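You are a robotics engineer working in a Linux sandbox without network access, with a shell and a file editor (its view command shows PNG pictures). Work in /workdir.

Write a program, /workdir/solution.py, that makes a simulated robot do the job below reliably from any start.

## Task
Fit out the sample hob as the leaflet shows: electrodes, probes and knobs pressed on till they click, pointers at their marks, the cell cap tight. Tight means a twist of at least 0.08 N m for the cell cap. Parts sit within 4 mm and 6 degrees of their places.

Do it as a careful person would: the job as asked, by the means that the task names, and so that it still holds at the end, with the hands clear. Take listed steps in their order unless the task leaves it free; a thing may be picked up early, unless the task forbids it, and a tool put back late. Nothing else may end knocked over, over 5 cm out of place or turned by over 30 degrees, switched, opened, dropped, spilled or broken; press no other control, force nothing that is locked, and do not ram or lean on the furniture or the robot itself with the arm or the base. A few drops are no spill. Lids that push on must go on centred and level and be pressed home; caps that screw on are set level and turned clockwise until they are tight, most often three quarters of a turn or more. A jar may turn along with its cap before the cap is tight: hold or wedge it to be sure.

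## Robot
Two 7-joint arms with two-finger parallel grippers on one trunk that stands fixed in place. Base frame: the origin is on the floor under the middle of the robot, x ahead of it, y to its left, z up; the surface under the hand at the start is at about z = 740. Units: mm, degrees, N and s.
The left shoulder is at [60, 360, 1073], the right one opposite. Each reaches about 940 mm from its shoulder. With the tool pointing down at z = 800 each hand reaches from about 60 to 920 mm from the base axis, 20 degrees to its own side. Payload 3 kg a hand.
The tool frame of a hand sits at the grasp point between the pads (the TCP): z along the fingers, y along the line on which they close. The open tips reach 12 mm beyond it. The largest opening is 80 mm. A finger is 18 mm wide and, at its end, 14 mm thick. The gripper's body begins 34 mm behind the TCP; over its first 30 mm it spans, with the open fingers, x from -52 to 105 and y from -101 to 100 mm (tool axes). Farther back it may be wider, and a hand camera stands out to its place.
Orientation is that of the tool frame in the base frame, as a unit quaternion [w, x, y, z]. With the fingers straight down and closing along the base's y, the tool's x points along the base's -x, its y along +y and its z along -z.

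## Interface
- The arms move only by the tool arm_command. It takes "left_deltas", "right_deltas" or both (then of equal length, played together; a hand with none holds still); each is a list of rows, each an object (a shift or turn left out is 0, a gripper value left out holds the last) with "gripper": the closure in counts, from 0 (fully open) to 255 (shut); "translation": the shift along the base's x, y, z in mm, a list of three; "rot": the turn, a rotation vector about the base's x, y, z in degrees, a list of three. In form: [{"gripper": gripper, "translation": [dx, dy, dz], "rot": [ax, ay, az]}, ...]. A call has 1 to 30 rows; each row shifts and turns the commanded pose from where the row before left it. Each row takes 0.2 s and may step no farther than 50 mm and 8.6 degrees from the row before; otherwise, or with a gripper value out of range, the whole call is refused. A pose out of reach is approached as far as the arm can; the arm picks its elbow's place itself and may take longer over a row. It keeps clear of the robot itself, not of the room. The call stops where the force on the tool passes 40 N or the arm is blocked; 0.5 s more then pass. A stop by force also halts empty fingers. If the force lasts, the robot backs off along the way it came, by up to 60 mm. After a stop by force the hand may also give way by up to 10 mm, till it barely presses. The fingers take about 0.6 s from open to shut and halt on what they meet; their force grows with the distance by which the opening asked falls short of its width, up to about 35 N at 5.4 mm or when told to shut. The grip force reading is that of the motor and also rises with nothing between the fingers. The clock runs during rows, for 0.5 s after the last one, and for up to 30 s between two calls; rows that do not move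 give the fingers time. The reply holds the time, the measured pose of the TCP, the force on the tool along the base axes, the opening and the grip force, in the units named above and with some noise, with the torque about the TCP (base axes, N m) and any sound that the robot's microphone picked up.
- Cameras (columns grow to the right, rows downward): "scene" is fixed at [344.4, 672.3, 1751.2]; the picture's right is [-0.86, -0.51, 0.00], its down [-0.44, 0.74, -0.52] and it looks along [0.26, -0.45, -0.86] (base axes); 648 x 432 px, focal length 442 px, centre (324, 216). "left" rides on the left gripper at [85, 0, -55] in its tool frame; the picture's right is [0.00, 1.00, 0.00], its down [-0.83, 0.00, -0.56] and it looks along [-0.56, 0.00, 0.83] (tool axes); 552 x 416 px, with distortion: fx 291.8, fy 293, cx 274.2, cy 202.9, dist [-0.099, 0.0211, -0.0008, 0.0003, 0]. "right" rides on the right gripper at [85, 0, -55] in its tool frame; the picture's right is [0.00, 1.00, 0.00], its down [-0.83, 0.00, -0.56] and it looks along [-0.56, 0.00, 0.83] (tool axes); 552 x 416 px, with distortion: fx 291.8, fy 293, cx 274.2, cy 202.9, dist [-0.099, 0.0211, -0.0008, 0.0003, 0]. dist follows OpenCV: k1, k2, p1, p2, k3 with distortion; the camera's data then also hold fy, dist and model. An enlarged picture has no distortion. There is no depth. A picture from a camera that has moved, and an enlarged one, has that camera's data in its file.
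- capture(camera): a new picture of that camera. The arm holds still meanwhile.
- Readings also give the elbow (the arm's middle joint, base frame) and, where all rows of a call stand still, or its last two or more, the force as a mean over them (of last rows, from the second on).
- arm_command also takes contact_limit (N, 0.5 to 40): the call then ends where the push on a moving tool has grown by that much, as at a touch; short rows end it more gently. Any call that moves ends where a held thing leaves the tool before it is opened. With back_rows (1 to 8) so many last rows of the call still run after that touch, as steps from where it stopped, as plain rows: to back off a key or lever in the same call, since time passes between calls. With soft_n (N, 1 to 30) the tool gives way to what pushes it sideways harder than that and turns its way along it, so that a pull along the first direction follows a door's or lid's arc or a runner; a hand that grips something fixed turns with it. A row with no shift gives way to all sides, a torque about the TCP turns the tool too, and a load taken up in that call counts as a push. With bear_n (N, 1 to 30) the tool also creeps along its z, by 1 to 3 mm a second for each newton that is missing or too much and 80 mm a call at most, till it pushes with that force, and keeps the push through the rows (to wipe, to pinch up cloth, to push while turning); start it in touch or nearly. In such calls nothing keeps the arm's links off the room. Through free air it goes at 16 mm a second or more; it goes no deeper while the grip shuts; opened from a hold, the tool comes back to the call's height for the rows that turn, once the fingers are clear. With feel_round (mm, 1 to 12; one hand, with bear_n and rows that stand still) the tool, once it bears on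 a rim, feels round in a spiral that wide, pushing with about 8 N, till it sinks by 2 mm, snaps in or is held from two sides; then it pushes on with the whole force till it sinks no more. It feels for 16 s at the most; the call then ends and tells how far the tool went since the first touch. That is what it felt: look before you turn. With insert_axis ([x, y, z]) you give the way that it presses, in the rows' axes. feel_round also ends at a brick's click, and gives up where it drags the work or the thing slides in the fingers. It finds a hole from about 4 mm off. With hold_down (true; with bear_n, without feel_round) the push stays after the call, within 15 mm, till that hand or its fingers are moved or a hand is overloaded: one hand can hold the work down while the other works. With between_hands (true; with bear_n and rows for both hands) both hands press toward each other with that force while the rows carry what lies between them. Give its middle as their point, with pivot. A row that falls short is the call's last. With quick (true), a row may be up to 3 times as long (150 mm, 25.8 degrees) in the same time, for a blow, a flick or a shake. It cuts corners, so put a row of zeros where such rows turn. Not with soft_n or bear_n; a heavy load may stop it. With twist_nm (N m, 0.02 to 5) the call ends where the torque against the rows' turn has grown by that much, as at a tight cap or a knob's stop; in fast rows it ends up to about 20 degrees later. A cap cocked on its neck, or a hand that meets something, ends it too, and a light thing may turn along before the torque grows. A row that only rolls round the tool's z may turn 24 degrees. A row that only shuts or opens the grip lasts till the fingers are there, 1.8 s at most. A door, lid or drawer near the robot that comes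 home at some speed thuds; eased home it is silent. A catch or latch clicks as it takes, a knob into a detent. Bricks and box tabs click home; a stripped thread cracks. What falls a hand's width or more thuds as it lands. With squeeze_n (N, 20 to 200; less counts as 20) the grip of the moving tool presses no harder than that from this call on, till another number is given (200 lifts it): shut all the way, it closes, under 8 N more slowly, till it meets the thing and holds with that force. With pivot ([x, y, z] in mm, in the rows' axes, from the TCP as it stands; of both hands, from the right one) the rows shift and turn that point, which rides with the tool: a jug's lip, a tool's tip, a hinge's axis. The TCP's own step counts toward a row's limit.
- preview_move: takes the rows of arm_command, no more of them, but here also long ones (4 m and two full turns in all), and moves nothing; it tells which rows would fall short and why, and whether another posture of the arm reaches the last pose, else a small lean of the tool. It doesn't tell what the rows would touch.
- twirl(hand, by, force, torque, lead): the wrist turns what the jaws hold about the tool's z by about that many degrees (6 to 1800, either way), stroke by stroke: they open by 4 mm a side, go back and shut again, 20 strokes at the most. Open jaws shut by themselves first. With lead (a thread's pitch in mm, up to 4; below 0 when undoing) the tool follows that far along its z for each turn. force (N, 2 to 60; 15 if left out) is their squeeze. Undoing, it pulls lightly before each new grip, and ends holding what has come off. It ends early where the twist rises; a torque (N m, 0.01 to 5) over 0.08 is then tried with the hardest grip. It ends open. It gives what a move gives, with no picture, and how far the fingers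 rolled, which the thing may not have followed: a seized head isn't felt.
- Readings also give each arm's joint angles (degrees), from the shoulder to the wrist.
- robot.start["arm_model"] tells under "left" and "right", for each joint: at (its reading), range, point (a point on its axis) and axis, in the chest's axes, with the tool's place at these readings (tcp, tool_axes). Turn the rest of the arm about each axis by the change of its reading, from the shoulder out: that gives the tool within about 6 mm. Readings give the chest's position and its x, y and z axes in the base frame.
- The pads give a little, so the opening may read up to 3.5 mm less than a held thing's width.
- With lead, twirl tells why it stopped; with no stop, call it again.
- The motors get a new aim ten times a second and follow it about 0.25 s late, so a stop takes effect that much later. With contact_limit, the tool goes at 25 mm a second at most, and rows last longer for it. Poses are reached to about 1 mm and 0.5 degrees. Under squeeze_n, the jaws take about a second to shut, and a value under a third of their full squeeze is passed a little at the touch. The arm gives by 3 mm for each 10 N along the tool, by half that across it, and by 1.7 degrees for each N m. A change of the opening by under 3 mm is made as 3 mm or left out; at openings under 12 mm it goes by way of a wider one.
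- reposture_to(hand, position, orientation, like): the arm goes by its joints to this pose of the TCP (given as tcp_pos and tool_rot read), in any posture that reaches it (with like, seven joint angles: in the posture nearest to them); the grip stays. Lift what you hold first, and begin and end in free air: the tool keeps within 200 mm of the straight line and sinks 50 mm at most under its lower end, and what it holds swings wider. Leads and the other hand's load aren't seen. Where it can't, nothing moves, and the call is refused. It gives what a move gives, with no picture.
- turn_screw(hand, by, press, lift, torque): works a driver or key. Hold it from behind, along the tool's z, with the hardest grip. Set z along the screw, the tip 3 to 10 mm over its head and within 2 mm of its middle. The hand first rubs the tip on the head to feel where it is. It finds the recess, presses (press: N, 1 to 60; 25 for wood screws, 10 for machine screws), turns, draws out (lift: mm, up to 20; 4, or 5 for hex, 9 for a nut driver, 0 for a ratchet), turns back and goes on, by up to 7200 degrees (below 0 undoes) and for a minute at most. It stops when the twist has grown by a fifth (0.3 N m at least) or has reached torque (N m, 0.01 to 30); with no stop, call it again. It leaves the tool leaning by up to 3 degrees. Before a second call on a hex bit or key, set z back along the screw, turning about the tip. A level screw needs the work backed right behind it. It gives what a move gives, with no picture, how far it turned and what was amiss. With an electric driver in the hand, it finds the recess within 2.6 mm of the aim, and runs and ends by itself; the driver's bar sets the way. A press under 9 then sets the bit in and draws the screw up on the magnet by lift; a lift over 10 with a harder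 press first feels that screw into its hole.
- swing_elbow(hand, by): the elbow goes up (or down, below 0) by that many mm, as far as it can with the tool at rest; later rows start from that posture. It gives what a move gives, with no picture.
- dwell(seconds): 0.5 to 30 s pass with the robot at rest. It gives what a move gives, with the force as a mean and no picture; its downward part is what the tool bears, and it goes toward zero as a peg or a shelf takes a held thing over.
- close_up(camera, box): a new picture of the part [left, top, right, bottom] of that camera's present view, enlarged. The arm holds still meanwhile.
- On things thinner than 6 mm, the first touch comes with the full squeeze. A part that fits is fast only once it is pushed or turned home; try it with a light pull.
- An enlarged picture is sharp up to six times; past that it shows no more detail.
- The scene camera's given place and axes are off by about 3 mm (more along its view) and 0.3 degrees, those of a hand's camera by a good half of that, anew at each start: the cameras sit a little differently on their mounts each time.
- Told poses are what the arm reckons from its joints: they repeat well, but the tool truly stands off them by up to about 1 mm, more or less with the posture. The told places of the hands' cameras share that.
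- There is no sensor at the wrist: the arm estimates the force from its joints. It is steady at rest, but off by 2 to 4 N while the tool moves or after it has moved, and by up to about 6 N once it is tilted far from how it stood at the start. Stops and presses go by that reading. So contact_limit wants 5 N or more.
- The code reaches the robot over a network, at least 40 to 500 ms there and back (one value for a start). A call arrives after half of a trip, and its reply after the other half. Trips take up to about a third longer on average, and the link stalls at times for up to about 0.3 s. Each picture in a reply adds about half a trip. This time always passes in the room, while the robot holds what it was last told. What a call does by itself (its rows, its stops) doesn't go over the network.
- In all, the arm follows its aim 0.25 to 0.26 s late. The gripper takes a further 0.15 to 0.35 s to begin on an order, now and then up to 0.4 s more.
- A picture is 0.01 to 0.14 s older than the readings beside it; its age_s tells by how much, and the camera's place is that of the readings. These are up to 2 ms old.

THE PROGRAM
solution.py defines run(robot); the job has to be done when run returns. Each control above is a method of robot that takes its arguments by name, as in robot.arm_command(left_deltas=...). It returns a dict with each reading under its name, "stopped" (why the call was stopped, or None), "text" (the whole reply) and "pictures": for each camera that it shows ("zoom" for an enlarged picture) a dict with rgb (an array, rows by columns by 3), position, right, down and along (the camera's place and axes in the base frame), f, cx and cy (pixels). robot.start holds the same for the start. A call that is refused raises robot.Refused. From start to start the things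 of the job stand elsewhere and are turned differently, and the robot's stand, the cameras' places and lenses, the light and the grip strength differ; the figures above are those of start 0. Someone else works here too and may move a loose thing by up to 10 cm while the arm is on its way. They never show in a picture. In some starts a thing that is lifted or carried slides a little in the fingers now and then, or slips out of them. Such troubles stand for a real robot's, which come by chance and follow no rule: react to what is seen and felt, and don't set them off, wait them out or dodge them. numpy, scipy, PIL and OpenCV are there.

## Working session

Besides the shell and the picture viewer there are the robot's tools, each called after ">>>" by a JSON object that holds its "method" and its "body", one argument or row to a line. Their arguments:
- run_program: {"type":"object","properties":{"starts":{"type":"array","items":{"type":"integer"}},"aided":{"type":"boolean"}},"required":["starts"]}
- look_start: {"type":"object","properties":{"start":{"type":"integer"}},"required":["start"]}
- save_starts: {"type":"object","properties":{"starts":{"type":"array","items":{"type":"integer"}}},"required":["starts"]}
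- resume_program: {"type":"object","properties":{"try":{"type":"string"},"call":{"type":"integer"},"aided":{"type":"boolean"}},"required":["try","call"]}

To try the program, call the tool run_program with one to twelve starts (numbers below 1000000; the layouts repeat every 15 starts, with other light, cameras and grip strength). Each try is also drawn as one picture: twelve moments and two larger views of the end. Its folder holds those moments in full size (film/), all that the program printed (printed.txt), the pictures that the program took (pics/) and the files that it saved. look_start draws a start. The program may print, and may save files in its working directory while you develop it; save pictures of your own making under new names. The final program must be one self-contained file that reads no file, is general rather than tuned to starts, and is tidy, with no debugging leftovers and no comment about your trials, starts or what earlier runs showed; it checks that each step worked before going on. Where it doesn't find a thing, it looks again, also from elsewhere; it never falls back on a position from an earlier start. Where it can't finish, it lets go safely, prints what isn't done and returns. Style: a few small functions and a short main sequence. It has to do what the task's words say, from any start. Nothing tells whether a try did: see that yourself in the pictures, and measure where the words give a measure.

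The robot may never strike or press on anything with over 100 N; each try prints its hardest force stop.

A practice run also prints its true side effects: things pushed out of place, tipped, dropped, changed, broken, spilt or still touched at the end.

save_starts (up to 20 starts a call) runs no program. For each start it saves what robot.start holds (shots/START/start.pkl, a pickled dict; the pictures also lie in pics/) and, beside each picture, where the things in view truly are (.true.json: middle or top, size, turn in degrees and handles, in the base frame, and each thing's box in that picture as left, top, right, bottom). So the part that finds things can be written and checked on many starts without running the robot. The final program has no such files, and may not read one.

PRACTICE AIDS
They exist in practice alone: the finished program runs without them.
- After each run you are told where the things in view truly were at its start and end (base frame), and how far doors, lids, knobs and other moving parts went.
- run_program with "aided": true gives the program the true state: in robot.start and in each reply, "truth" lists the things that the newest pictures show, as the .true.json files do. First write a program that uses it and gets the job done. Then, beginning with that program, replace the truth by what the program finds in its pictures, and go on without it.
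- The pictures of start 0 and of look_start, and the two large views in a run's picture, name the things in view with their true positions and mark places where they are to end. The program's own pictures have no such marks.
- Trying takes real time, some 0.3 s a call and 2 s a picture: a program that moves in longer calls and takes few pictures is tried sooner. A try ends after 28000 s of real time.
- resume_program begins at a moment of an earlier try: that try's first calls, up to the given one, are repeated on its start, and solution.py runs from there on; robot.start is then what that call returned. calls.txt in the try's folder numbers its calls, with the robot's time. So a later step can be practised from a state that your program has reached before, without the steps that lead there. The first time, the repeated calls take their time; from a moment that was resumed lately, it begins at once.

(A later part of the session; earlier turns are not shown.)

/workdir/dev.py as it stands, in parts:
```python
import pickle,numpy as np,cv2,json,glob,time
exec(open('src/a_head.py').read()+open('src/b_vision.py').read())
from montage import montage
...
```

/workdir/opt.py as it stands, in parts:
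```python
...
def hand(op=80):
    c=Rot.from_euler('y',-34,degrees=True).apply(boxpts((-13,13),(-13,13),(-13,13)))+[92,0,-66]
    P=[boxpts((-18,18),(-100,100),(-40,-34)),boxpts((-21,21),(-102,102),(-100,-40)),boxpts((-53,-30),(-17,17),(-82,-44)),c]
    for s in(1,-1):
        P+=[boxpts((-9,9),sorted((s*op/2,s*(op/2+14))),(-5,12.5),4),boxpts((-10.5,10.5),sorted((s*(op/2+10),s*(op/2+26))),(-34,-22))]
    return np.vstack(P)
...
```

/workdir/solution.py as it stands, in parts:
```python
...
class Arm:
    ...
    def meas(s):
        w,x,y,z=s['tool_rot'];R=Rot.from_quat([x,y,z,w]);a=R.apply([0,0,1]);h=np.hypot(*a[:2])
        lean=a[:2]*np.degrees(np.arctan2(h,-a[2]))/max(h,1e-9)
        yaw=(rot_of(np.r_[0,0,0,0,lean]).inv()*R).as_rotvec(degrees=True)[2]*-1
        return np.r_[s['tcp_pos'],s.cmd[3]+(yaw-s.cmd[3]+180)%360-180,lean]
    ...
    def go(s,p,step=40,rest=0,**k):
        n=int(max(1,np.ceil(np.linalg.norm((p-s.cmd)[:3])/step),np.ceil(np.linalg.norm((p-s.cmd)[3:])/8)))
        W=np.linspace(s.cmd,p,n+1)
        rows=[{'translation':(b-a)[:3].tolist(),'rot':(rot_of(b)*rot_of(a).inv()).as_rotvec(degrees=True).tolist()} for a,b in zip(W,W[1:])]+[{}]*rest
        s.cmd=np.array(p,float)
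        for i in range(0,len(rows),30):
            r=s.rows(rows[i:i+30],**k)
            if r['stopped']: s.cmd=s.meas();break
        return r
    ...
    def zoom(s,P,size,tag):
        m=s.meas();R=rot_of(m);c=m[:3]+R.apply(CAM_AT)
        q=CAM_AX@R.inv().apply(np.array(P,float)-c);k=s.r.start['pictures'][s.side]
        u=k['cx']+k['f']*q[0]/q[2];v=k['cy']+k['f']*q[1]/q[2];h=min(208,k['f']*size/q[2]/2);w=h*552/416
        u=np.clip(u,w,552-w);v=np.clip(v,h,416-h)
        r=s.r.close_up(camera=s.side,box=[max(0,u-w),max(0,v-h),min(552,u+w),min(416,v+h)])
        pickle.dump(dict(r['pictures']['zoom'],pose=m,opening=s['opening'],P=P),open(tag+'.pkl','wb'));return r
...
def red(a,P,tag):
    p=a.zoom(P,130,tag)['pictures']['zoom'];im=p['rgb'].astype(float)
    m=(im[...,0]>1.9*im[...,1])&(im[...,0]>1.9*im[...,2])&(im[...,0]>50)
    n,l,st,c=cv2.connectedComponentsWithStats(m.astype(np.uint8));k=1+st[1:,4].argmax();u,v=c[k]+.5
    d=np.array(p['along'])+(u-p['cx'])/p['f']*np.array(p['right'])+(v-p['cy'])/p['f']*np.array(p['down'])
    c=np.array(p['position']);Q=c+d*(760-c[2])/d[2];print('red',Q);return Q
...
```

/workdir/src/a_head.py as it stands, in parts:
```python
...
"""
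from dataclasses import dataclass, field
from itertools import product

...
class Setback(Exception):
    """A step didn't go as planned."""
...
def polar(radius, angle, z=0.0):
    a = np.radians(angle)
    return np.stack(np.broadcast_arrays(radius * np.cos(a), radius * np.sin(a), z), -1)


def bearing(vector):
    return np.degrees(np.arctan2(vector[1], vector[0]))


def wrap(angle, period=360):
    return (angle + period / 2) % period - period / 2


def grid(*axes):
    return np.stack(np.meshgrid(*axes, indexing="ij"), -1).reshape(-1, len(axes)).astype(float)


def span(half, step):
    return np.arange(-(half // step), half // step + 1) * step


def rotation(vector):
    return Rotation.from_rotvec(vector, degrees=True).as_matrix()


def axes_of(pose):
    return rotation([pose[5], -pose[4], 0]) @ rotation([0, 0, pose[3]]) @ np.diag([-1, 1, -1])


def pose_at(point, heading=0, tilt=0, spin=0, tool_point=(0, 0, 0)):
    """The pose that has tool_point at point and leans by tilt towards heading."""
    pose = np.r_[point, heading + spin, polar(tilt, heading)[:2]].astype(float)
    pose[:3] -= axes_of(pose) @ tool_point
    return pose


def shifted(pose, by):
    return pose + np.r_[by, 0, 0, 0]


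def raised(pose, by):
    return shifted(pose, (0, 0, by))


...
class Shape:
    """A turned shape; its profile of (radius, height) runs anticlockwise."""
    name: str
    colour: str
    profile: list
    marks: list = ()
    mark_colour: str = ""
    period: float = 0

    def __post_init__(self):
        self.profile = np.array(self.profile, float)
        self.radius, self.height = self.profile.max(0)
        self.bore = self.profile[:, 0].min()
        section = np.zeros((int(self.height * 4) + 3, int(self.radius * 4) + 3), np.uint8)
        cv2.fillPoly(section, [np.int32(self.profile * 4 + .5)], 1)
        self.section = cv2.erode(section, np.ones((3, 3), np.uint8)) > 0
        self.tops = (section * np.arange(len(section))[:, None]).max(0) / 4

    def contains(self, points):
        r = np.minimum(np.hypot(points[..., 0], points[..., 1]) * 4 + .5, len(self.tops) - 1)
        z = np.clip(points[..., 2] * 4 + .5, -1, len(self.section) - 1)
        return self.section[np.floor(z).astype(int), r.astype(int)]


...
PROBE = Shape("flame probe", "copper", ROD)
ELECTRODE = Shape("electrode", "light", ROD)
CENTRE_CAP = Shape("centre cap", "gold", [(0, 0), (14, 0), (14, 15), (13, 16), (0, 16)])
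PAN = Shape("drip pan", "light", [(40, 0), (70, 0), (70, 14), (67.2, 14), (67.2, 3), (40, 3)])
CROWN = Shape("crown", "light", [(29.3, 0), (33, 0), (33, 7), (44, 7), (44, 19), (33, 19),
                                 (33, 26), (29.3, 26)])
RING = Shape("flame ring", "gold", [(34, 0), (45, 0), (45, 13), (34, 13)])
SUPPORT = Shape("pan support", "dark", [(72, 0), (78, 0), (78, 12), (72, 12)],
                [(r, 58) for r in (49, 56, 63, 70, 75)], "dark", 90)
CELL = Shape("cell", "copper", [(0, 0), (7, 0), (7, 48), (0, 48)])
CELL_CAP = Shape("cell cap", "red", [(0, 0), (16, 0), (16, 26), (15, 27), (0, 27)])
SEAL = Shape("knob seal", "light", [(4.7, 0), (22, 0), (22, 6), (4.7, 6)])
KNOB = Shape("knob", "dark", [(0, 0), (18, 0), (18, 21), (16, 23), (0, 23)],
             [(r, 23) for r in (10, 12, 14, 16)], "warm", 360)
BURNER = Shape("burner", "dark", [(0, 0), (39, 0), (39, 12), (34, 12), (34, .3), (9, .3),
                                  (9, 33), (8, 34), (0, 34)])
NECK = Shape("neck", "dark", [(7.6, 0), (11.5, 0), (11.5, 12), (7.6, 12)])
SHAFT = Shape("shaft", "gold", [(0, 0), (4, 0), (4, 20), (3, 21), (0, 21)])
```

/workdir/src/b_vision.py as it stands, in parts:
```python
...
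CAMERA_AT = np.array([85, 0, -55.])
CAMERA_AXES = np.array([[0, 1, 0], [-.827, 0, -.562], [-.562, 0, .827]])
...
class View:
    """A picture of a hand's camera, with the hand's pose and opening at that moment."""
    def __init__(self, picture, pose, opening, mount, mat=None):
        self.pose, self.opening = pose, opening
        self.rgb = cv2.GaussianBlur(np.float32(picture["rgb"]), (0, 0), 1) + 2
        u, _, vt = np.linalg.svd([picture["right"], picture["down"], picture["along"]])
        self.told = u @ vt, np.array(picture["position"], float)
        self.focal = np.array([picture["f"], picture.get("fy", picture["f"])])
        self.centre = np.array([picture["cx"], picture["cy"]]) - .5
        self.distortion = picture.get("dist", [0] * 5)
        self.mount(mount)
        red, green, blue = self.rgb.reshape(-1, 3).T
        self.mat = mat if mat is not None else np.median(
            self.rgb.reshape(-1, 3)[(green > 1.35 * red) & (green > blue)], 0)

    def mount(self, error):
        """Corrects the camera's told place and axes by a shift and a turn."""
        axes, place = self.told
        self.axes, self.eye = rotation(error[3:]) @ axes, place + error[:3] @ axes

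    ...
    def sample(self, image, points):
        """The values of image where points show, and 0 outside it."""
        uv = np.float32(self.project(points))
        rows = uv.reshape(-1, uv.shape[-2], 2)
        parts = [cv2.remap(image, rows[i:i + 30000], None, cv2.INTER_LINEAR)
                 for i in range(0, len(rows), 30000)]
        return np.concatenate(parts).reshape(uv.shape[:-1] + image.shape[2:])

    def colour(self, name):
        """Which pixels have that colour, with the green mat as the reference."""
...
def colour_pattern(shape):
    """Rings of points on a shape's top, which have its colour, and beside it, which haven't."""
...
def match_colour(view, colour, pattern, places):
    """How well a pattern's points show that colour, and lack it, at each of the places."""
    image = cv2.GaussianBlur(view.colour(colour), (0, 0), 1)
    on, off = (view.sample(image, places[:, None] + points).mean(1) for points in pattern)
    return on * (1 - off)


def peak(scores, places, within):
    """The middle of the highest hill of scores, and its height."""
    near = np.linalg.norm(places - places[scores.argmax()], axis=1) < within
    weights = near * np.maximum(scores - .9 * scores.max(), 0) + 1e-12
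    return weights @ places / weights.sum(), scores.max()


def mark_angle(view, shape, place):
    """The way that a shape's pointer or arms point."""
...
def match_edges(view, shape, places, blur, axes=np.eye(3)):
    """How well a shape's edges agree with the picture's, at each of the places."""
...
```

View /workdir/m.png

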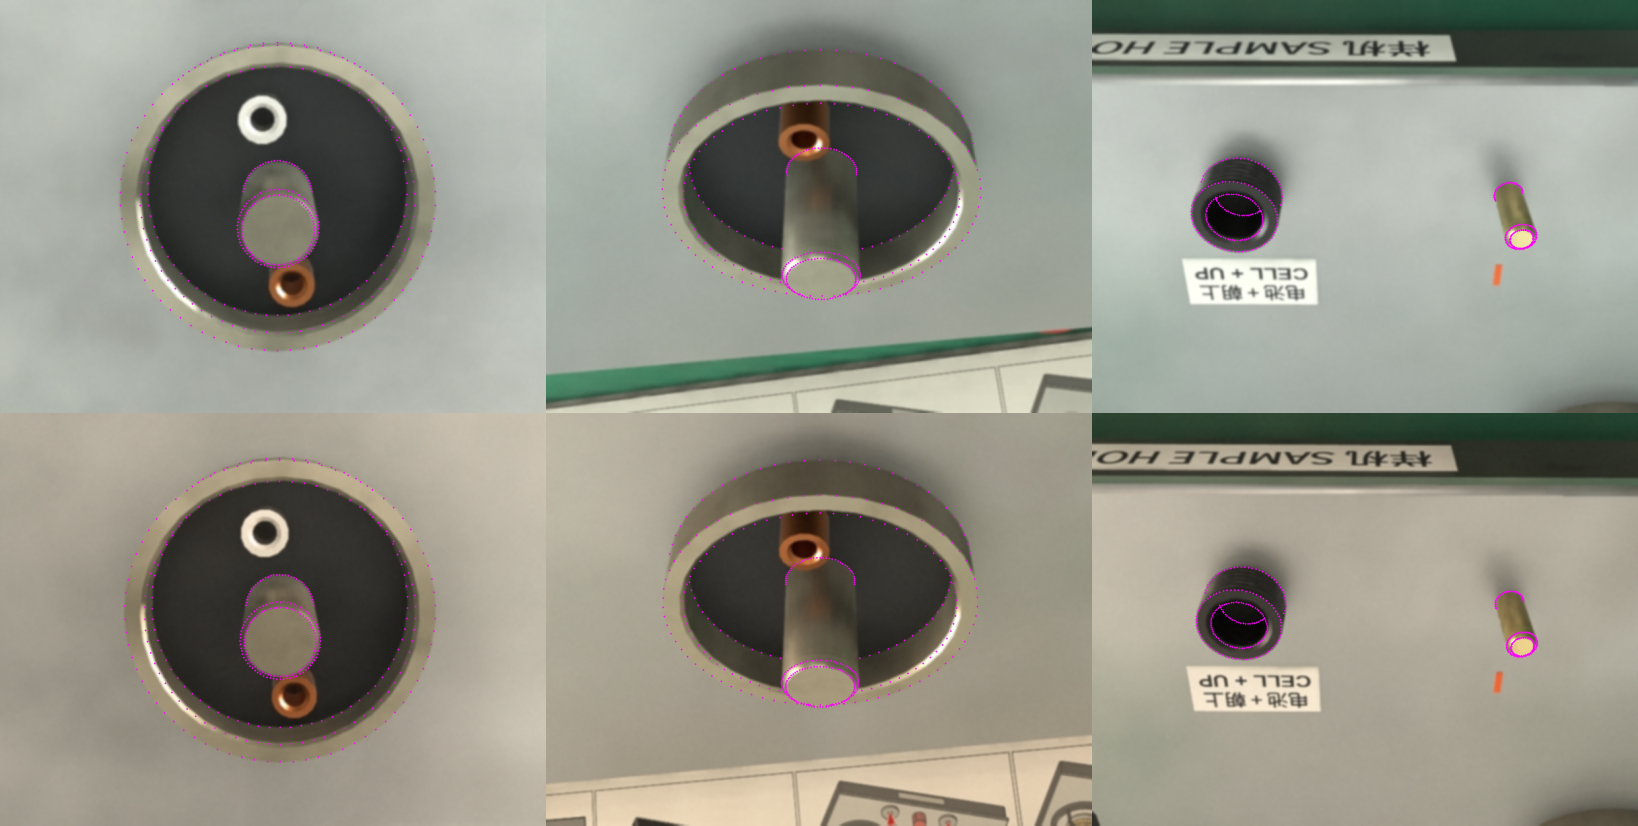

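```bash
cd /workdir && cat > src/c_arm.py <<'E'


# ------------------------------------------------------------------ the arms

TIP = 12.5
FULL_STRETCH = 716


def block(xs, ys, zs, step=12):
    """Points along the edges of a block."""
    points = grid(*(np.linspace(a, b, 2 + int(abs(b - a) / step)) for a, b in (xs, ys, zs)))
    return points[((points == points.min(0)) | (points == points.max(0))).sum(1) >= 2]


PAD = grid(span(9, 1), [0], np.arange(-5, TIP + .1, .5))
FINGER = np.vstack([block((-9, 9), (0, 14.5), (-5, TIP), 5), block((-10, 10), (10, 26), (-30, -20))])
PALM = np.vstack([block((-22, 22), (-103, 103), (-100, -32), 9), block((-55, -30), (-18, 18), (-82, -42)),
                  block((74, 114), (-14, 14), (-84, -46)), block((-45, 45), (-45, 45), (-150, -100), 30)])


def hand_points(pose, opening):
    finger = FINGER + [0, opening / 2, 0]
    return np.vstack([PALM, finger, finger * [1, -1, 1]]) @ axes_of(pose).T + pose[:3]


class Arm:
    def __init__(self, robot, side):
        self.robot, self.side, self.reply = robot, side, robot.start
        self.sign = 1 if side == "left" else -1
        self.shoulder = np.array([60, 360 * self.sign, 1073])
        self.mount, self.mat, self.load = np.zeros(6), None, None
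        self.aim = self.pose()

    def reading(self, name):
        return np.array(self.reply[f"{self.side}_{name}"], float)

    def pose(self):
        axes = Rotation.from_quat(np.roll(self.reading("tool_rot"), -1)).as_matrix()
        lean = polar(np.degrees(np.arccos(min(1, -axes[2, 2]))), bearing(axes[:, 2]))[:2]
        yaw = -bearing((axes_of(np.r_[0, 0, 0, 0, lean]).T @ axes)[:, 0])
        return self.unwound(np.r_[self.reading("tcp_pos"), yaw, lean])

    def wrist_turn(self, pose):
        """How far the last joint stands from the middle of its range in that pose."""
        return wrap(pose[3] - bearing(pose[:3] - self.shoulder) + 45 * self.sign)

    def unwound(self, pose):
        yaw = self.wrist_turn(pose) + bearing(pose[:3] - self.shoulder) - 45 * self.sign
        return np.r_[pose[:3], yaw, pose[4:]]

    def stretch(self, pose):
        """The distance from the shoulder to the wrist in that pose."""
        along = axes_of(pose)[:, 2]
        way = pose[:3] - 207 * along - self.shoulder
        return np.hypot(way @ along, np.linalg.norm(np.cross(way, along)) - 88)

    def play(self, rows, **guard):
        self.reply = self.robot.arm_command(**{f"{self.side}_deltas": rows}, **guard)
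        return self.reply["stopped"]

    def go(self, *poses, step=45, rest=0, opening=None, **guard):
        """Moves through the poses.  Returns whether a touch ended the move."""
        path = [self.aim]
        for pose in map(self.unwound, poses):
            change = pose - path[-1]
            count = max(np.linalg.norm(change[:3]) / step, np.linalg.norm(change[3:]) / 8)
            path += list(np.linspace(path[-1], pose, int(np.ceil(count - .01)) + 1)[1:])
        path += [path[-1]] * rest
        for first in range(0, len(path) - 1, 30):
            leg = path[first:first + 31]
            rows = [{"translation": (b - a)[:3].tolist(),
                     "rot": Rotation.from_matrix(axes_of(b) @ axes_of(a).T).as_rotvec(True).tolist()}
                    for a, b in zip(leg, leg[1:])]
            if opening is not None:
                rows[0]["gripper"] = round(255 * (1 - opening / 80))
            stopped = self.play(rows, **guard)
            self.aim = self.pose() if stopped else leg[-1]
            if stopped and "as much as was asked" in stopped:
                way = leg[-1] - leg[0]
                self.aim = leg[0] + way * ((self.aim - leg[0])[:3] @ way[:3]) / (way[:3] @ way[:3])
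                return True
            if stopped:
                raise Setback(stopped)
        return False

    def feel_to(self, pose, force=6, step=10):
        return self.go(pose, step=step, contact_limit=force)

    def grip(self, opening):
        if self.play([{"gripper": round(255 * (1 - opening / 80))}]):
            self.aim = self.pose()
        return float(self.reading("opening"))

    def look(self, points=None):
        """A picture of the hand's camera; with points, an enlarged one that holds them."""
        if points is None:
            self.reply = self.robot.capture(camera=self.side)
        else:
            self.reply = self.robot.close_up(camera=self.side, box=self.box_round(points))
        picture = self.reply["pictures"][self.side if points is None else "zoom"]
        view = View(picture, self.pose(), float(self.reading("opening")), self.mount, self.mat)
        self.mat = view.mat
        return view

    def box_round(self, points):
        camera, pose = self.robot.start["pictures"][self.side], self.pose()
        size = np.array(camera["rgb"].shape[1::-1])
        q = ((points - pose[:3]) @ axes_of(pose) - CAMERA_AT) @ CAMERA_AXES.T
        uv = q[:, :2] / np.maximum(q[:, 2:], 20) * camera["f"] + [camera["cx"], camera["cy"]]
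        half = size / 2 * np.clip((np.ptp(uv, axis=0) / size).max(), .2, .999)
        middle = np.clip((uv.min(0) + uv.max(0)) / 2, half + .1, size - half - .1)
        return np.r_[middle - half, middle + half].tolist()


def camera_pose(point, distance, heading, tilt, spin):
    """The pose from which the hand's camera has point in its middle."""
    return pose_at(point, heading, tilt, spin, CAMERA_AT + distance * CAMERA_AXES[2])
E
cat > src/d_bench.py <<'E'


# ------------------------------------------------------------------ the bench

TABLE, HOB_HEIGHT = 740, 58


@dataclass
class Hold:
    """How a shape is gripped: at radius from its axis and between the heights low and high,
    across width, with the hand's heading turned by turn from the way to that spot."""
    radius: float
    low: float
    high: float
    width: float
    turn: float = 0
    tilts: tuple = (0,)
    gap: float = 15
    release: float = 9


STEEP = (0, 10, 15, 20, 25, 30, 35, 40, 45)
HOLDS = {
    PROBE: Hold(0, 22, 36, 11, tilts=STEEP[:5]),
    ELECTRODE: Hold(0, 22, 36, 11, tilts=STEEP[:5]),
    CENTRE_CAP: Hold(0, 3, 15, 28, tilts=STEEP),
    PAN: Hold(68.6, 4.5, 14, 3, turn=90, gap=16, release=11),
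    CROWN: Hold(0, 19.7, 26, 66, tilts=STEEP, gap=14, release=12),
    RING: Hold(39.5, 5, 13, 11, turn=90, release=6),
    SUPPORT: Hold(54, 44, 58, 6, turn=180, tilts=STEEP, gap=20, release=14),
    CELL: Hold(0, 39.5, 48, 14),
    CELL_CAP: Hold(0, 7, 26, 32, tilts=STEEP),
    SEAL: Hold(0, .8, 6, 44, gap=14, release=8),
    KNOB: Hold(0, 5, 21, 36),
}


@dataclass(eq=False)
class Thing:
    shape: Shape
    place: np.ndarray
    yaw: float = 0

    def bands(self):
        """Its upward faces as rows of x, y, inner radius, outer radius and height."""
        shape, (x, y, z) = self.shape, self.place
        faces = zip(shape.profile, np.roll(shape.profile, -1, 0))
        rows = [(x, y, b[0], a[0], z + max(a[1], b[1])) for a, b in faces if b[0] < a[0]]
        for (radius, height), turn in product(shape.marks, range(0, 360, shape.period or 360)):
            rows.append((*(self.place + polar(radius, self.yaw + turn))[:2], 0, 4, z + height))
        return rows

    def outline(self, margin=0):
        """Rings of points round its foot and its top."""
        heights = [0, self.shape.height] + [z for _, z in self.shape.marks]
        return self.place + np.vstack([polar(self.shape.radius + margin, np.arange(0, 360, 15), z)
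                                       for z in (0, max(heights))])


@dataclass(eq=False)
class Part(Thing):
    """A loose thing.  Its seat lies at offset from a fixture, in the hob's axes."""
    arm: Arm = None
    fixture: Thing = None
    offset: tuple = (0, 0, 0)
    seat_yaw: float = 0
    seated: bool = False

    @property
    def seat(self):
        return self.fixture.place + rotation([0, 0, self.fixture.yaw]) @ self.offset

    def __str__(self):
        return f"{self.shape.name} ({self.arm.side} hand)"


@dataclass
class Block:
    """A level block; middle lies on its top."""
    middle: np.ndarray
    yaw: float
    half: tuple

    def point(self, x, y, z=0):
        return self.middle + rotation([0, 0, self.yaw]) @ [x, y, z]

    def covers(self, points, margin):
        local = (points - self.middle) @ rotation([0, 0, self.yaw])
        return (abs(local[:, :2]) < np.add(self.half, margin)).all(1)


@dataclass
class Bench:
    """What is known of the work place."""
    arms: list
    hob: Block = None
    rack: Block = None
    things: list = field(default_factory=list)

    @property
    def table(self):
        return self.hob.middle[2] - HOB_HEIGHT

    def parts(self, *shapes):
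        return [thing for thing in self.things if thing.shape in shapes]

    def relief(self, without=()):
        """A function that gives the height of what stands within a margin of some points."""
        x, y, inner, outer, top = np.array(
            [band for thing in self.things if thing not in without for band in thing.bands()]).T

        def heights(points, margin):
            away = np.hypot(points[:, :1] - x, points[:, 1:2] - y)
            tops = np.where((away > inner - margin) & (away < outer + margin), top, self.table).max(1)
            for solid in (self.hob, self.rack):
                tops = np.maximum(tops, solid.middle[2] * solid.covers(points, margin))
            return tops
        return heights


# ------------------------------------------------------------------ planning

def pose_cost(arm, pose, opening, relief):
    """How awkward a pose is: infinite out of reach or where the hand would touch something."""
    stretch = arm.stretch(pose)
    if stretch > FULL_STRETCH or abs(arm.wrist_turn(pose)) > 148:
        return np.inf
    cost, points = 1.5 * max(0, stretch - 698), hand_points(pose, opening)
    for margin, price in ((10, 3), (5, 8), (3, 15), (1.5, np.inf)):
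        points = points[points[:, 2] < relief(points, margin) + .3]
        if not len(points):
            break
        cost += price
    return cost


@dataclass
class Grasp:
    """A way of holding a part.  Short tells how far the pads stay short of its axis."""
    hold: Hold
    tilt: float
    spin: float
    short: float

    def __post_init__(self):
        pad = PAD @ axes_of(pose_at((0, 0, 0), 0, self.tilt, self.spin)).T
        self.height = self.hold.low - pad[:, 2].min()
        self.lead = pad[pad[:, 2] + self.height < self.hold.high, 0].mean() + self.short

    def pose(self, place, direction):
        heading = direction + self.hold.turn
        point = place + polar(self.hold.radius, direction, self.height) - polar(self.lead, heading)
        return pose_at(point, heading, self.tilt, self.spin)


@dataclass
class Plan:
    cost: float
    grasp: Grasp
    take: float
    leave: float


def plan_move(bench, part, goal, without=()):
    """The handiest grasp for taking a part to goal, and its directions at both ends."""
    arm, hold, relief = part.arm, HOLDS[part.shape], bench.relief((part, *without))
    turns = np.arange(0, 360, 15)
    period = part.shape.period or 15
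    allowed = (turns[:, None] - turns) % period == 0
    if hold.radius:
        allowed &= turns % period == 0
    best = Plan(np.inf, None, 0, 0)
    for short, tilt, spin in product((0, 4, 7), hold.tilts, (0, 180)):
        if tilt / 3 + 6 * short > best.cost or short and (hold.radius or not tilt):
            continue
        grasp = Grasp(hold, tilt, spin, short)
        takes = [arm.unwound(grasp.pose(part.place, part.yaw + t)) for t in turns]
        leaves = [arm.unwound(grasp.pose(goal + [0, 0, 3], part.seat_yaw + t)) for t in turns]
        take = [pose_cost(arm, pose, hold.width + hold.gap, relief) + abs(pose[3] - arm.aim[3]) / 60
                for pose in takes]
        if min(take) > best.cost or np.isinf(min(take)):
            continue
        leave = [pose_cost(arm, pose, hold.width + hold.release, relief) for pose in leaves]
        swing = abs(np.subtract.outer(np.array(takes)[:, 3], np.array(leaves)[:, 3])) / 60
        costs = np.where(allowed, np.add.outer(take, leave) + swing, np.inf) + tilt / 3 + 6 * short
        i, j = np.unravel_index(costs.argmin(), costs.shape)
        if costs[i, j] < best.cost:
            best = Plan(costs[i, j], grasp, part.yaw + turns[i], part.seat_yaw + turns[j])
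    return best


@dataclass
class Load:
    """A part in the hand, with its place and axes in the tool's frame."""
    part: Part
    place: np.ndarray
    axes: np.ndarray

    def at(self, pose):
        return pose[:3] + axes_of(pose) @ self.place, axes_of(pose) @ self.axes


def headroom(bench, arm, pose, margin):
    """How far the hand and its load stand above what lies within margin of them."""
    points = np.vstack([hand_points(pose, opening) for opening in (20, 80)])
    if arm.load:
        place, axes = arm.load.at(pose)
        radius = arm.load.part.shape.radius
        disc = np.vstack([polar(radius * share, np.arange(0, 360, 20)) for share in (.3, .7, 1)])
        points = np.vstack([points, place + disc @ axes.T])
    relief = bench.relief([arm.load.part] if arm.load else [])
    return (points[:, 2] - relief(points, margin)).min()


def travel(bench, arm, pose, **options):
    """Takes the hand up, over everything in between, and down to pose."""
    start, pose = arm.aim, arm.unwound(pose)
    level = max(p[2] + 18 - headroom(bench, arm, p, 18) for p in np.linspace(start, pose, 24))
    arm.go(raised(start, max(0, level - start[2])), raised(pose, max(0, level - pose[2])), pose,
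           **options)


def park(bench, arm):
    home = np.r_[480, 450 * arm.sign, 1000, arm.aim[3:]]
    if np.linalg.norm(home - arm.aim) > 10:
        home[3] += np.clip(arm.wrist_turn(home), -120, 120) - arm.wrist_turn(home)
        travel(bench, arm, home) if bench.hob else arm.go(home)


def call_up(bench, arm):
    """Takes the other arm out of this one's way."""
    for other in bench.arms:
        if other is not arm and other.aim[2] < 990 or other is not arm and abs(other.aim[1]) < 440:
            park(bench, other)
E
cat > src/e_find.py <<'E'


# ------------------------------------------------------------------ finding things

def overview(bench, arm, x, y):
    """A picture straight down on (x, y) from high above."""
    call_up(bench, arm)
    pose = camera_pose((x, y, TABLE), 470, 0, 34, 180)
    pose[3] = arm.unwound(pose)[3]
    pose[3] += np.clip(arm.wrist_turn(pose), -145, 145) - arm.wrist_turn(pose)
    if bench.hob:
        travel(bench, arm, pose, rest=2, opening=80)
    else:
        arm.go(pose, rest=2, opening=80)
    return arm.look()


def find_hob(view):
    """The hob, from the dark floors of its two burners."""
    turn = np.arange(0, 360, 20)
    pattern = polar(29, turn), np.vstack([polar(48, turn), polar(60, turn)])
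    places = grid(np.arange(500, 1000, 4), np.arange(-350, 550, 4), [TABLE + HOB_HEIGHT + 4])
    scores = match_colour(view, "dark", pattern, places)
    first, _ = peak(scores, places, 12)
    second, score = peak(scores * (abs(np.linalg.norm(places - first, axis=1) - 244) < 15), places, 12)
    if score < .4:
        raise Setback("can't see the hob")
    yaw = wrap(bearing(first - second) + 90, 180)
    return Block((first + second) / 2 - polar(35, yaw, 4), yaw, (125, 215))


def find_rack(view, hob):
    """The rack, a light strip on the mat."""
    places = grid(np.arange(500, 1000, 4), np.arange(-350, 550, 4), [TABLE + 4])
    places = places[~hob.covers(places, 15)]
    strip = grid([-15, 15], span(120, 20), [0])
    sides, ends = grid([-26, 26], span(120, 20), [0]), grid(span(14, 2), [-130, 130], [0])
    found = []
    for yaw in hob.yaw + span(20, 2.5):
        turned = [points @ rotation([0, 0, yaw]).T for points in (strip, np.vstack([sides, ends]))]
        found.append((*peak(match_colour(view, "light", turned, places), places, 15), yaw))
    scores = np.array([score for _, score, _ in found])
    if scores.max() < .6:
        raise Setback("can't see the rack")
    yaw = peak(scores, np.array([[yaw] for *_, yaw in found]), 8)[0][0]
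    return Block(found[scores.argmax()][0] + [0, 0, 14], yaw, (20, 125))


def search(bench, part, view, around=None, within=np.inf):
    """Looks in a view for a part that stands on the table or on the hob."""
    shape = part.shape
    places = grid(np.arange(500, 1000, 4), np.arange(-620, 820, 4), [bench.table])
    places = places[np.linalg.norm((places - view.eye)[:, :2], axis=1) < 420]
    places = places[~bench.hob.covers(places, .6 * shape.radius)]
    if around is not None:
        places = places[np.linalg.norm((places - around)[:, :2], axis=1) < within]
    for other in bench.parts(shape):
        if other is not part and other.place is not None:
            places = places[np.linalg.norm((places - other.place)[:, :2], axis=1) > shape.radius]
    place, score = peak(match_colour(view, shape.colour, colour_pattern(shape), places), places, 12)
    if score < (.6 if shape is SUPPORT else .77):
        raise Setback(f"can't see the {part}")
    part.place = place
    if shape.marks:
        try:
            part.yaw = mark_angle(view, shape, place)
        except Setback:
            part.yaw = part.seat_yaw


def look_for(bench, part, views=()):
    """Searches the views for a part, then new ones from several places."""
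    arm = part.arm
    spots = product((660, 780, 580), 100 + arm.sign * np.array([390, 200, 520]))
    for view in chain(views, (overview(bench, arm, x, y) for x, y in spots)):
        with suppress(Setback):
            return search(bench, part, view)
    raise Setback(f"can't find the {part}")


def measure(view, shape, guess, reach, freedom, axes=np.eye(3)):
    """Fits a shape that stands within reach (x, y and z) of guess."""
    step = max(.6, max(reach) / 8)
    places = guess + grid(span(reach[0], step), span(reach[1], step), span(reach[2], 1.5 * step))
    place, _ = peak(match_edges(view, shape, places, .6 * step, axes), places, 2.5 * step)
    return fit_shape([view], shape, place, freedom, 1 + step)


def calibrate(bench, arm, burner, fittings):
    """Measures the hob's height by touch, and the burner and the camera's mount from three
    sides; then the fittings in the front row."""
    hob, heading = bench.hob, bearing(burner.place - arm.shoulder)
    call_up(bench, arm)
    views = []
    for spin, tilt in ((180, 22), (90, 20), (0, 15)):
        travel(bench, arm, camera_pose(burner.place + [0, 0, 12], 190, heading, tilt, -arm.sign * spin), rest=2)
        views.append(arm.look(burner.outline(14)))
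    spot = pose_at(hob.point(-35, 122 * arm.sign, TIP), heading)
    travel(bench, arm, raised(spot, 15), opening=30)
    if not arm.feel_to(raised(spot, -12), step=3):
        raise Setback("didn't feel the hob's top")
    hob.middle[2] = burner.place[2] = arm.pose()[2] - TIP
    rough = measure(views[0], BURNER, burner.place, (10, 10, 0), (5, 5, 5, 0, 0))
    fit = fit_shape(views, BURNER, np.r_[rough.place[:2], hob.middle[2]],
                    (5, 5, 0, 0, 0, 1.5, 1.5, 2, .15, .15, .15), 4)
    if fit.quality < .45:
        raise Setback("can't measure the burner")
    burner.place, arm.mount = fit.place, fit.mount
    middle = np.mean([fitting.place for fitting in fittings], 0)
    travel(bench, arm, camera_pose(middle, 190, 0, 0, 0), rest=2, opening=80)
    view = arm.look(np.vstack([fitting.outline(20) for fitting in fittings]))
    for fitting in fittings:
        fit = measure(view, fitting.shape, np.r_[fitting.place[:2], hob.middle[2]], (8, 8, 0), (3, 3, 0, 0, 0))
        if fit.quality < .4:
            raise Setback(f"can't measure the {fitting.shape.name}")
        fitting.place = fit.place
    return views[0]


def copper_first(view, places):
    """The indices of places, those that show the most copper first."""
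    around = np.vstack([polar(4.3, np.arange(0, 360, 30), z) for z in (0, -4)])
    return np.argsort(-view.sample(view.colour("copper"), np.array(places)[:, None] + around).mean(1))


def survey(robot):
    """Finds the hob, its fittings and all the parts."""
    left, right = arms = [Arm(robot, side) for side in ("left", "right")]
    bench = Bench(arms)
    wide = {right: overview(bench, right, 660, -290), left: overview(bench, left, 660, 490)}
    middle = overview(bench, left, 660, 100)
    bench.hob = hob = find_hob(middle)
    bench.rack = rack = find_rack(middle, hob)
    neck = Thing(NECK, hob.point(-90, 0), hob.yaw)
    cell = Part(CELL, rack.point(0, 0, -14), 0, left, neck, (0, 0, -26))
    loose = [Part(CELL_CAP, None, 0, left, neck, (0, 0, 11))]
    bench.things += [neck, cell]
    fittings = {}
    for arm in arms:
        burner = Thing(BURNER, hob.point(35, 122 * arm.sign), hob.yaw)
        shaft = Thing(SHAFT, hob.point(-90, 75 * arm.sign), hob.yaw)
        fittings[arm] = burner, [shaft, neck] if arm is left else [shaft]
        slots = [rack.point(0, y * arm.sign, -12) for y in (50, 95)]
        order = copper_first(middle, np.add(slots, [0, 0, 34]))
        bench.things += [burner, shaft] + [Part(shape, slots[i], 0, arm, burner)
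                                           for shape, i in zip((PROBE, ELECTRODE), order)]
        loose += [Part(shape, None, 0, arm, fixture, (0, 0, z), hob.yaw + yaw)
                  for shape, fixture, z, yaw in (
                      (CENTRE_CAP, burner, 22, 0), (PAN, burner, 0, 0), (CROWN, burner, 5, 0),
                      (RING, burner, 24, 0), (SUPPORT, burner, 0, 45), (SEAL, shaft, 0, 0),
                      (KNOB, shaft, 7.5, 0))]
    for part in loose:
        look_for(bench, part, [wide[part.arm], middle])
        bench.things.append(part)
    for arm in arms:
        view = calibrate(bench, arm, *fittings[arm])
        rods = [part for part in bench.parts(PROBE, ELECTRODE) if part.arm is arm]
        offsets = [(-21.5, 0, 2), (21.5, 0, 2)]
        sockets = [fittings[arm][0].place + polar(x, hob.yaw, 11) for x, _, _ in offsets]
        for rod, i in zip(rods, copper_first(view, sockets)):
            rod.offset = offsets[i]
    return bench
E
cat > src/f_job.py <<'E'


# ------------------------------------------------------------------ handling a part

def locate(part, view):
    """Measures a part that stands near its known place."""
    shape, place = part.shape, part.place
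    if shape not in (PROBE, ELECTRODE, CELL):
        places = place + grid(span(20, 2), span(20, 2), [0])
        place, score = peak(match_colour(view, shape.colour, colour_pattern(shape), places), places, 10)
        if score < .5:
            raise Setback(f"the {part} isn't where it was")
    fit = measure(view, shape, place, (7, 7, 0), (3, 3, 0, 0, 0))
    if fit.quality < .3:
        raise Setback(f"can't measure the {part}")
    part.place = fit.place
    if shape.marks:
        part.yaw = mark_angle(view, shape, fit.place)


def look_from(bench, arm, pose, thing, margin, **options):
    """Backs the hand off from a pose at a thing, and takes a picture of that."""
    pose = shifted(pose, -75 * axes_of(pose)[:, 2])
    travel(bench, arm, raised(pose, max(0, 20 - headroom(bench, arm, pose, 18))), rest=2, **options)
    return arm.look(thing.outline(margin))


def approach(bench, part, goal):
    """Takes the open hand over a part and measures it.  Returns the plan for moving it."""
    arm, hold = part.arm, HOLDS[part.shape]
    call_up(bench, arm)
    measured = False
    for _ in range(6):
        plan, before = plan_move(bench, part, goal), part.place
        if not plan.grasp:
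            raise Setback(f"no room or reach for gripping the {part}")
        if measured:
            return plan
        view = look_from(bench, arm, plan.grasp.pose(part.place, plan.take), part, 16, opening=80)
        try:
            locate(part, view)
            measured = np.linalg.norm(part.place - before) < 10
        except Setback:
            look_for(bench, part)
    raise Setback(f"can't pin down the {part}")


def pick_up(bench, part, plan):
    arm, hold = part.arm, plan.grasp.hold
    pose = plan.grasp.pose(part.place, plan.take)
    rise = part.outline()[:, 2].max() - part.place[2] - hold.low + 8
    high = raised(pose, max(rise, 15 - headroom(bench, arm, pose, 10)))
    arm.go(raised(high, max(0, arm.aim[2] - high[2] - 30)), raised(pose, rise), opening=hold.width + hold.gap)
    arm.feel_to(pose, 6 if arm.stretch(pose) < 705 else 14)
    if arm.pose()[2] > pose[2] + 2.5:
        raise Setback(f"the fingers met something above the {part}")
    opening = arm.grip(0)
    if not max(1, hold.width - 7) < opening < hold.width + 3:
        raise Setback(f"the grip on the {part} is {opening:.0f} mm wide")
    pose[2] = arm.pose()[2]
    arm.load = Load(part, (part.place - pose[:3]) @ axes_of(pose), axes_of(pose).T)
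    arm.go(raised(arm.aim, 20), step=10)


def measure_load(arm):
    """Measures how the part sits in the hand."""
    load, pose = arm.load, arm.pose()
    place, axes = load.at(pose)
    view = arm.look(Thing(load.part.shape, place).outline(10))
    fit = measure(view, load.part.shape, place, (3, 3, 3), (2, 2, 2, 1, 1))
    note("HELD", load.part, fit.place - place, Rotation.from_matrix(fit.axes).as_rotvec(True), fit.quality)


def set_down(bench, part, plan, goal):
    """Lowers the part in the hand onto goal.  Returns how far above that it stopped."""
    arm = part.arm
    pose = plan.grasp.pose(goal, plan.leave)
    pose = shifted(pose, goal - arm.load.at(pose)[0])
    travel(bench, arm, raised(pose, 7 - headroom(bench, arm, pose, 3)), rest=2)
    measure_load(arm)
    arm.feel_to(raised(pose, -3))
    return arm.pose()[2] - pose[2]


def let_go(part, place):
    arm, hold = part.arm, HOLDS[part.shape]
    arm.grip(hold.width + hold.release)
    arm.load, part.place = None, place
    arm.go(raised(arm.aim, 30), step=15)


def check_seat(bench, part, pose):
    view = look_from(bench, part.arm, pose, part, 10, opening=80)
    fit = measure(view, part.shape, part.seat, (3, 3, 3), (2, 2, 2, 1, 1))
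    note("SEAT", part, fit.place - part.seat, Rotation.from_matrix(fit.axes).as_rotvec(True), fit.quality)


def fit_part(bench, part):
    arm = part.arm
    plan = approach(bench, part, part.seat)
    note("PLAN", part, part.place, part.yaw, plan.cost, plan.grasp.tilt, plan.grasp.spin, plan.grasp.short, plan.take, plan.leave)
    pick_up(bench, part, plan)
    above = set_down(bench, part, plan, part.seat)
    note("DOWN", part, above, arm.reading("opening"))
    if part.shape in (PROBE, ELECTRODE, KNOB):
        arm.feel_to(raised(arm.aim, -above - 8), 30, 2)
        if "snap" not in arm.reply["text"]:
            note("NO CLICK")
    pose = arm.aim
    let_go(part, part.seat)
    part.yaw = part.seat_yaw
    check_seat(bench, part, pose)
    part.seated = True


def push_into_reach(bench, cap, cell):
    """Where the hand can't get at the cap behind the hob, pushes it out along the hob's
    back with the end of the cell, and stands the cell back in the rack."""
    arm, home = cell.arm, cell.place
    goal = bench.hob.point(163, 320, -HOB_HEIGHT)

    def awkward():
        return plan_move(bench, cap, cap.seat, bench.parts(SUPPORT)).cost > 45
    note("CAP", cap.place, plan_move(bench, cap, cap.seat, bench.parts(SUPPORT)).cost)
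    if not awkward():
        return
    plan = approach(bench, cell, home)
    pick_up(bench, cell, plan)
    home = cell.place
    over = pose_at(cap.place + [0, -20, 75], 0, 28, 180, arm.load.place)
    travel(bench, arm, over, rest=2)
    for _ in range(9):
        locate(cap, arm.look(cap.outline(20)))
        way = (goal - cap.place) * [1, 1, 0]
        length = np.linalg.norm(way)
        note("CAP", cap.place, plan_move(bench, cap, cap.seat, bench.parts(SUPPORT)).cost)
        if length < 10 or not awkward():
            break
        way /= length
        relief = bench.relief([cap, cell])
        strokes = [[pose_at(cap.place + way * along + [2, 0, 8], heading, tilt, 180, arm.load.place)
                    for along in (-28, min(length, 32) - 23)]
                   for heading in (10, 0, 20) for tilt in range(12, 40, 2)]
        costs = [sum(pose_cost(arm, pose, 14, relief) for pose in stroke) for stroke in strokes]
        note("PUSH", min(costs), strokes[np.argmin(costs)][0])
        if np.isinf(min(costs)):
            raise Setback("can't get behind the cell cap")
        start, end = strokes[np.argmin(costs)]
        if arm.aim[2] > start[2] + 20:
            travel(bench, arm, raised(start, 35))
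            arm.feel_to(start, 10)
        else:
            arm.go(start, step=10, rest=1)
        arm.go(end, shifted(end, -6 * way), step=6, rest=2)
        cap.place = cap.place + way * min(length, 32)
    arm.go(raised(arm.aim, 60), step=20)
    above = set_down(bench, cell, plan, home)
    note("DOWN", cell, above)
    let_go(cell, home)


def screw_on(bench, cap):
    arm = cap.arm
    pose = Grasp(Hold(0, 14, 26, 32), 0, 0, 0).pose(cap.place, 0)
    travel(bench, arm, raised(pose, 25), opening=48)
    arm.feel_to(pose)
    arm.grip(0)
    for _ in range(3):
        arm.reply = arm.robot.twirl(hand=arm.side, by=720, force=20, torque=.15, lead=2)
        arm.aim = arm.pose()
        note("TWIRL", arm.aim, arm.reply["stopped"])
        if arm.reply["stopped"]:
            break
    pose = arm.aim
    arm.go(raised(arm.aim, 30), step=15)
    check_seat(bench, cap, pose)


def run(robot):
    bench = survey(robot)
    steps = [(PROBE, ELECTRODE), (CENTRE_CAP, PAN), (CROWN,), (RING,), (SUPPORT,), (CELL,),
             (CELL_CAP,), (SEAL,), (KNOB,)]
    arm = bench.arms[1]
    for shapes in steps:
        for part in sorted(bench.parts(*shapes), key=lambda part: part.arm is not arm):
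            arm = part.arm
            try:
                if part.shape is SUPPORT and not any(p.seated for p in bench.parts(SUPPORT)):
                    push_into_reach(bench, *bench.parts(CELL_CAP), *bench.parts(CELL))
                fit_part(bench, part)
                if part.shape is CELL_CAP:
                    screw_on(bench, part)
            except Setback as trouble:
                note("SETBACK", part, trouble)
                for a in bench.arms:
                    if a.aim[2] < 990:
                        a.look()
                        if a.load is None or a.reading("opening") < 1:
                            a.grip(min(80, a.reading("opening") + 10))
                        a.load = None
                        a.go(raised(a.aim, 100), opening=None, rest=2)
                        a.look()
                if part.shape in (PROBE, ELECTRODE) and 0:
                    return
    for arm in bench.arms:
        park(bench, arm)
E
cat > src/z_dev.py <<'E'


import pickle, re, traceback
np.set_printoptions(precision=1, suppress=True, linewidth=200)
LOG = open("log.txt", "w"); STATE = {"n": 0, "reply": None}
def note(*a):
    t = STATE["reply"]["time_s"] if STATE["reply"] else 0
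    print(f"{t:.0f}s c{STATE.get('c',0)} p{STATE['n']}", *[round(float(x), 2) if isinstance(x, (float, np.floating)) else x for x in a], file=LOG, flush=True)
class Spy:
    def __init__(s, robot): s.r = robot; s.start = robot.start; s.Refused = robot.Refused
    def __getattr__(s, name):
        def call(**k):
            r = getattr(s.r, name)(**k); STATE["reply"] = r; STATE["c"] = STATE.get("c", 0) + 1
            for l in r["text"].split("\n"):
                if l.strip() and not re.match(r"(time_s|left_|right_|chest|left joints|right joints)", l) and "as much as was asked" not in l: note("  !", l[:200])
            return r
        return call
_init = View.__init__
def _view(s, picture, pose, opening, mount, mat=None):
    _init(s, picture, pose, opening, mount, mat); STATE["n"] += 1; s.n = STATE["n"]
    pickle.dump(dict(picture, pose=pose, opening=opening, mount=mount, mat=s.mat, truth=STATE["reply"].get("truth")), open(f"v{s.n}.pkl", "wb"))
View.__init__ = _view
_fit = fit_shape
FITS = []
def fit_shape(views, shape, place, freedom, *a, **k):
    f = _fit(views, shape, place, freedom, *a, **k)
    FITS.append(dict(views=[v.n for v in views], shape=shape.name, guess=place, freedom=freedom, place=f.place, axes=f.axes, mount=f.mount, q=f.quality))
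    pickle.dump(FITS, open("fits.pkl", "wb"))
    if shape.name in ("burner", "neck", "shaft") and freedom[2] == 0: note("FIT", shape.name, f.place, f.mount.round(2).tolist(), f.quality)
    return f
_run = run
def run(robot):
    spy = Spy(robot)
    if "truth" in robot.start: spy.close_up(camera="scene", box=[0, 0, 30, 20])
    try: _run(spy)
    except Exception: note(traceback.format_exc()); raise
    finally:
        if "truth" in robot.start:
            for box in ([0, 0, 648, 432],):
                note("END", [(t["name"], t["centre"], t["yaw"], t["tilt"]) for t in STATE["reply"].get("truth", [])])
E
python - <<'E'
import re
s=open('src/a_head.py').read()
s=s.replace("from dataclasses import dataclass, field\nfrom itertools import product","from contextlib import suppress\nfrom dataclasses import dataclass, field\nfrom itertools import chain, product").replace("period: float = 0","period: int = 0")
open('src/a_head.py','w').write(s)
s=open('src/b_vision.py').read()
s=s.replace('''        red, green, blue = self.rgb.reshape(-1, 3).T
        self.mat = mat if mat is not None else np.median(
            self.rgb.reshape(-1, 3)[(green > 1.35 * red) & (green > blue)], 0)
''','''        red, green, blue = self.rgb.transpose(2, 0, 1)
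        greens = self.rgb[(green > 1.5 * red) & (green > blue) & (green > 50)]
        self.mat = np.median(greens, 0) if mat is None or len(greens) > .1 * red.size else mat
''')
open('src/b_vision.py','w').write(s)
E
cat > build.sh <<'E'
#!/bin/bash
cd /workdir
if [ "$1" = final ]; then cat src/[a-f]_*.py | grep -v '^ *note(' > solution.py; else cat src/[a-f]_*.py src/z_dev.py > solution.py; fi
python -m py_compile solution.py && wc -l solution.py
E
chmod +x build.sh; ./build.sh
```

```text
1062 solution.py
```

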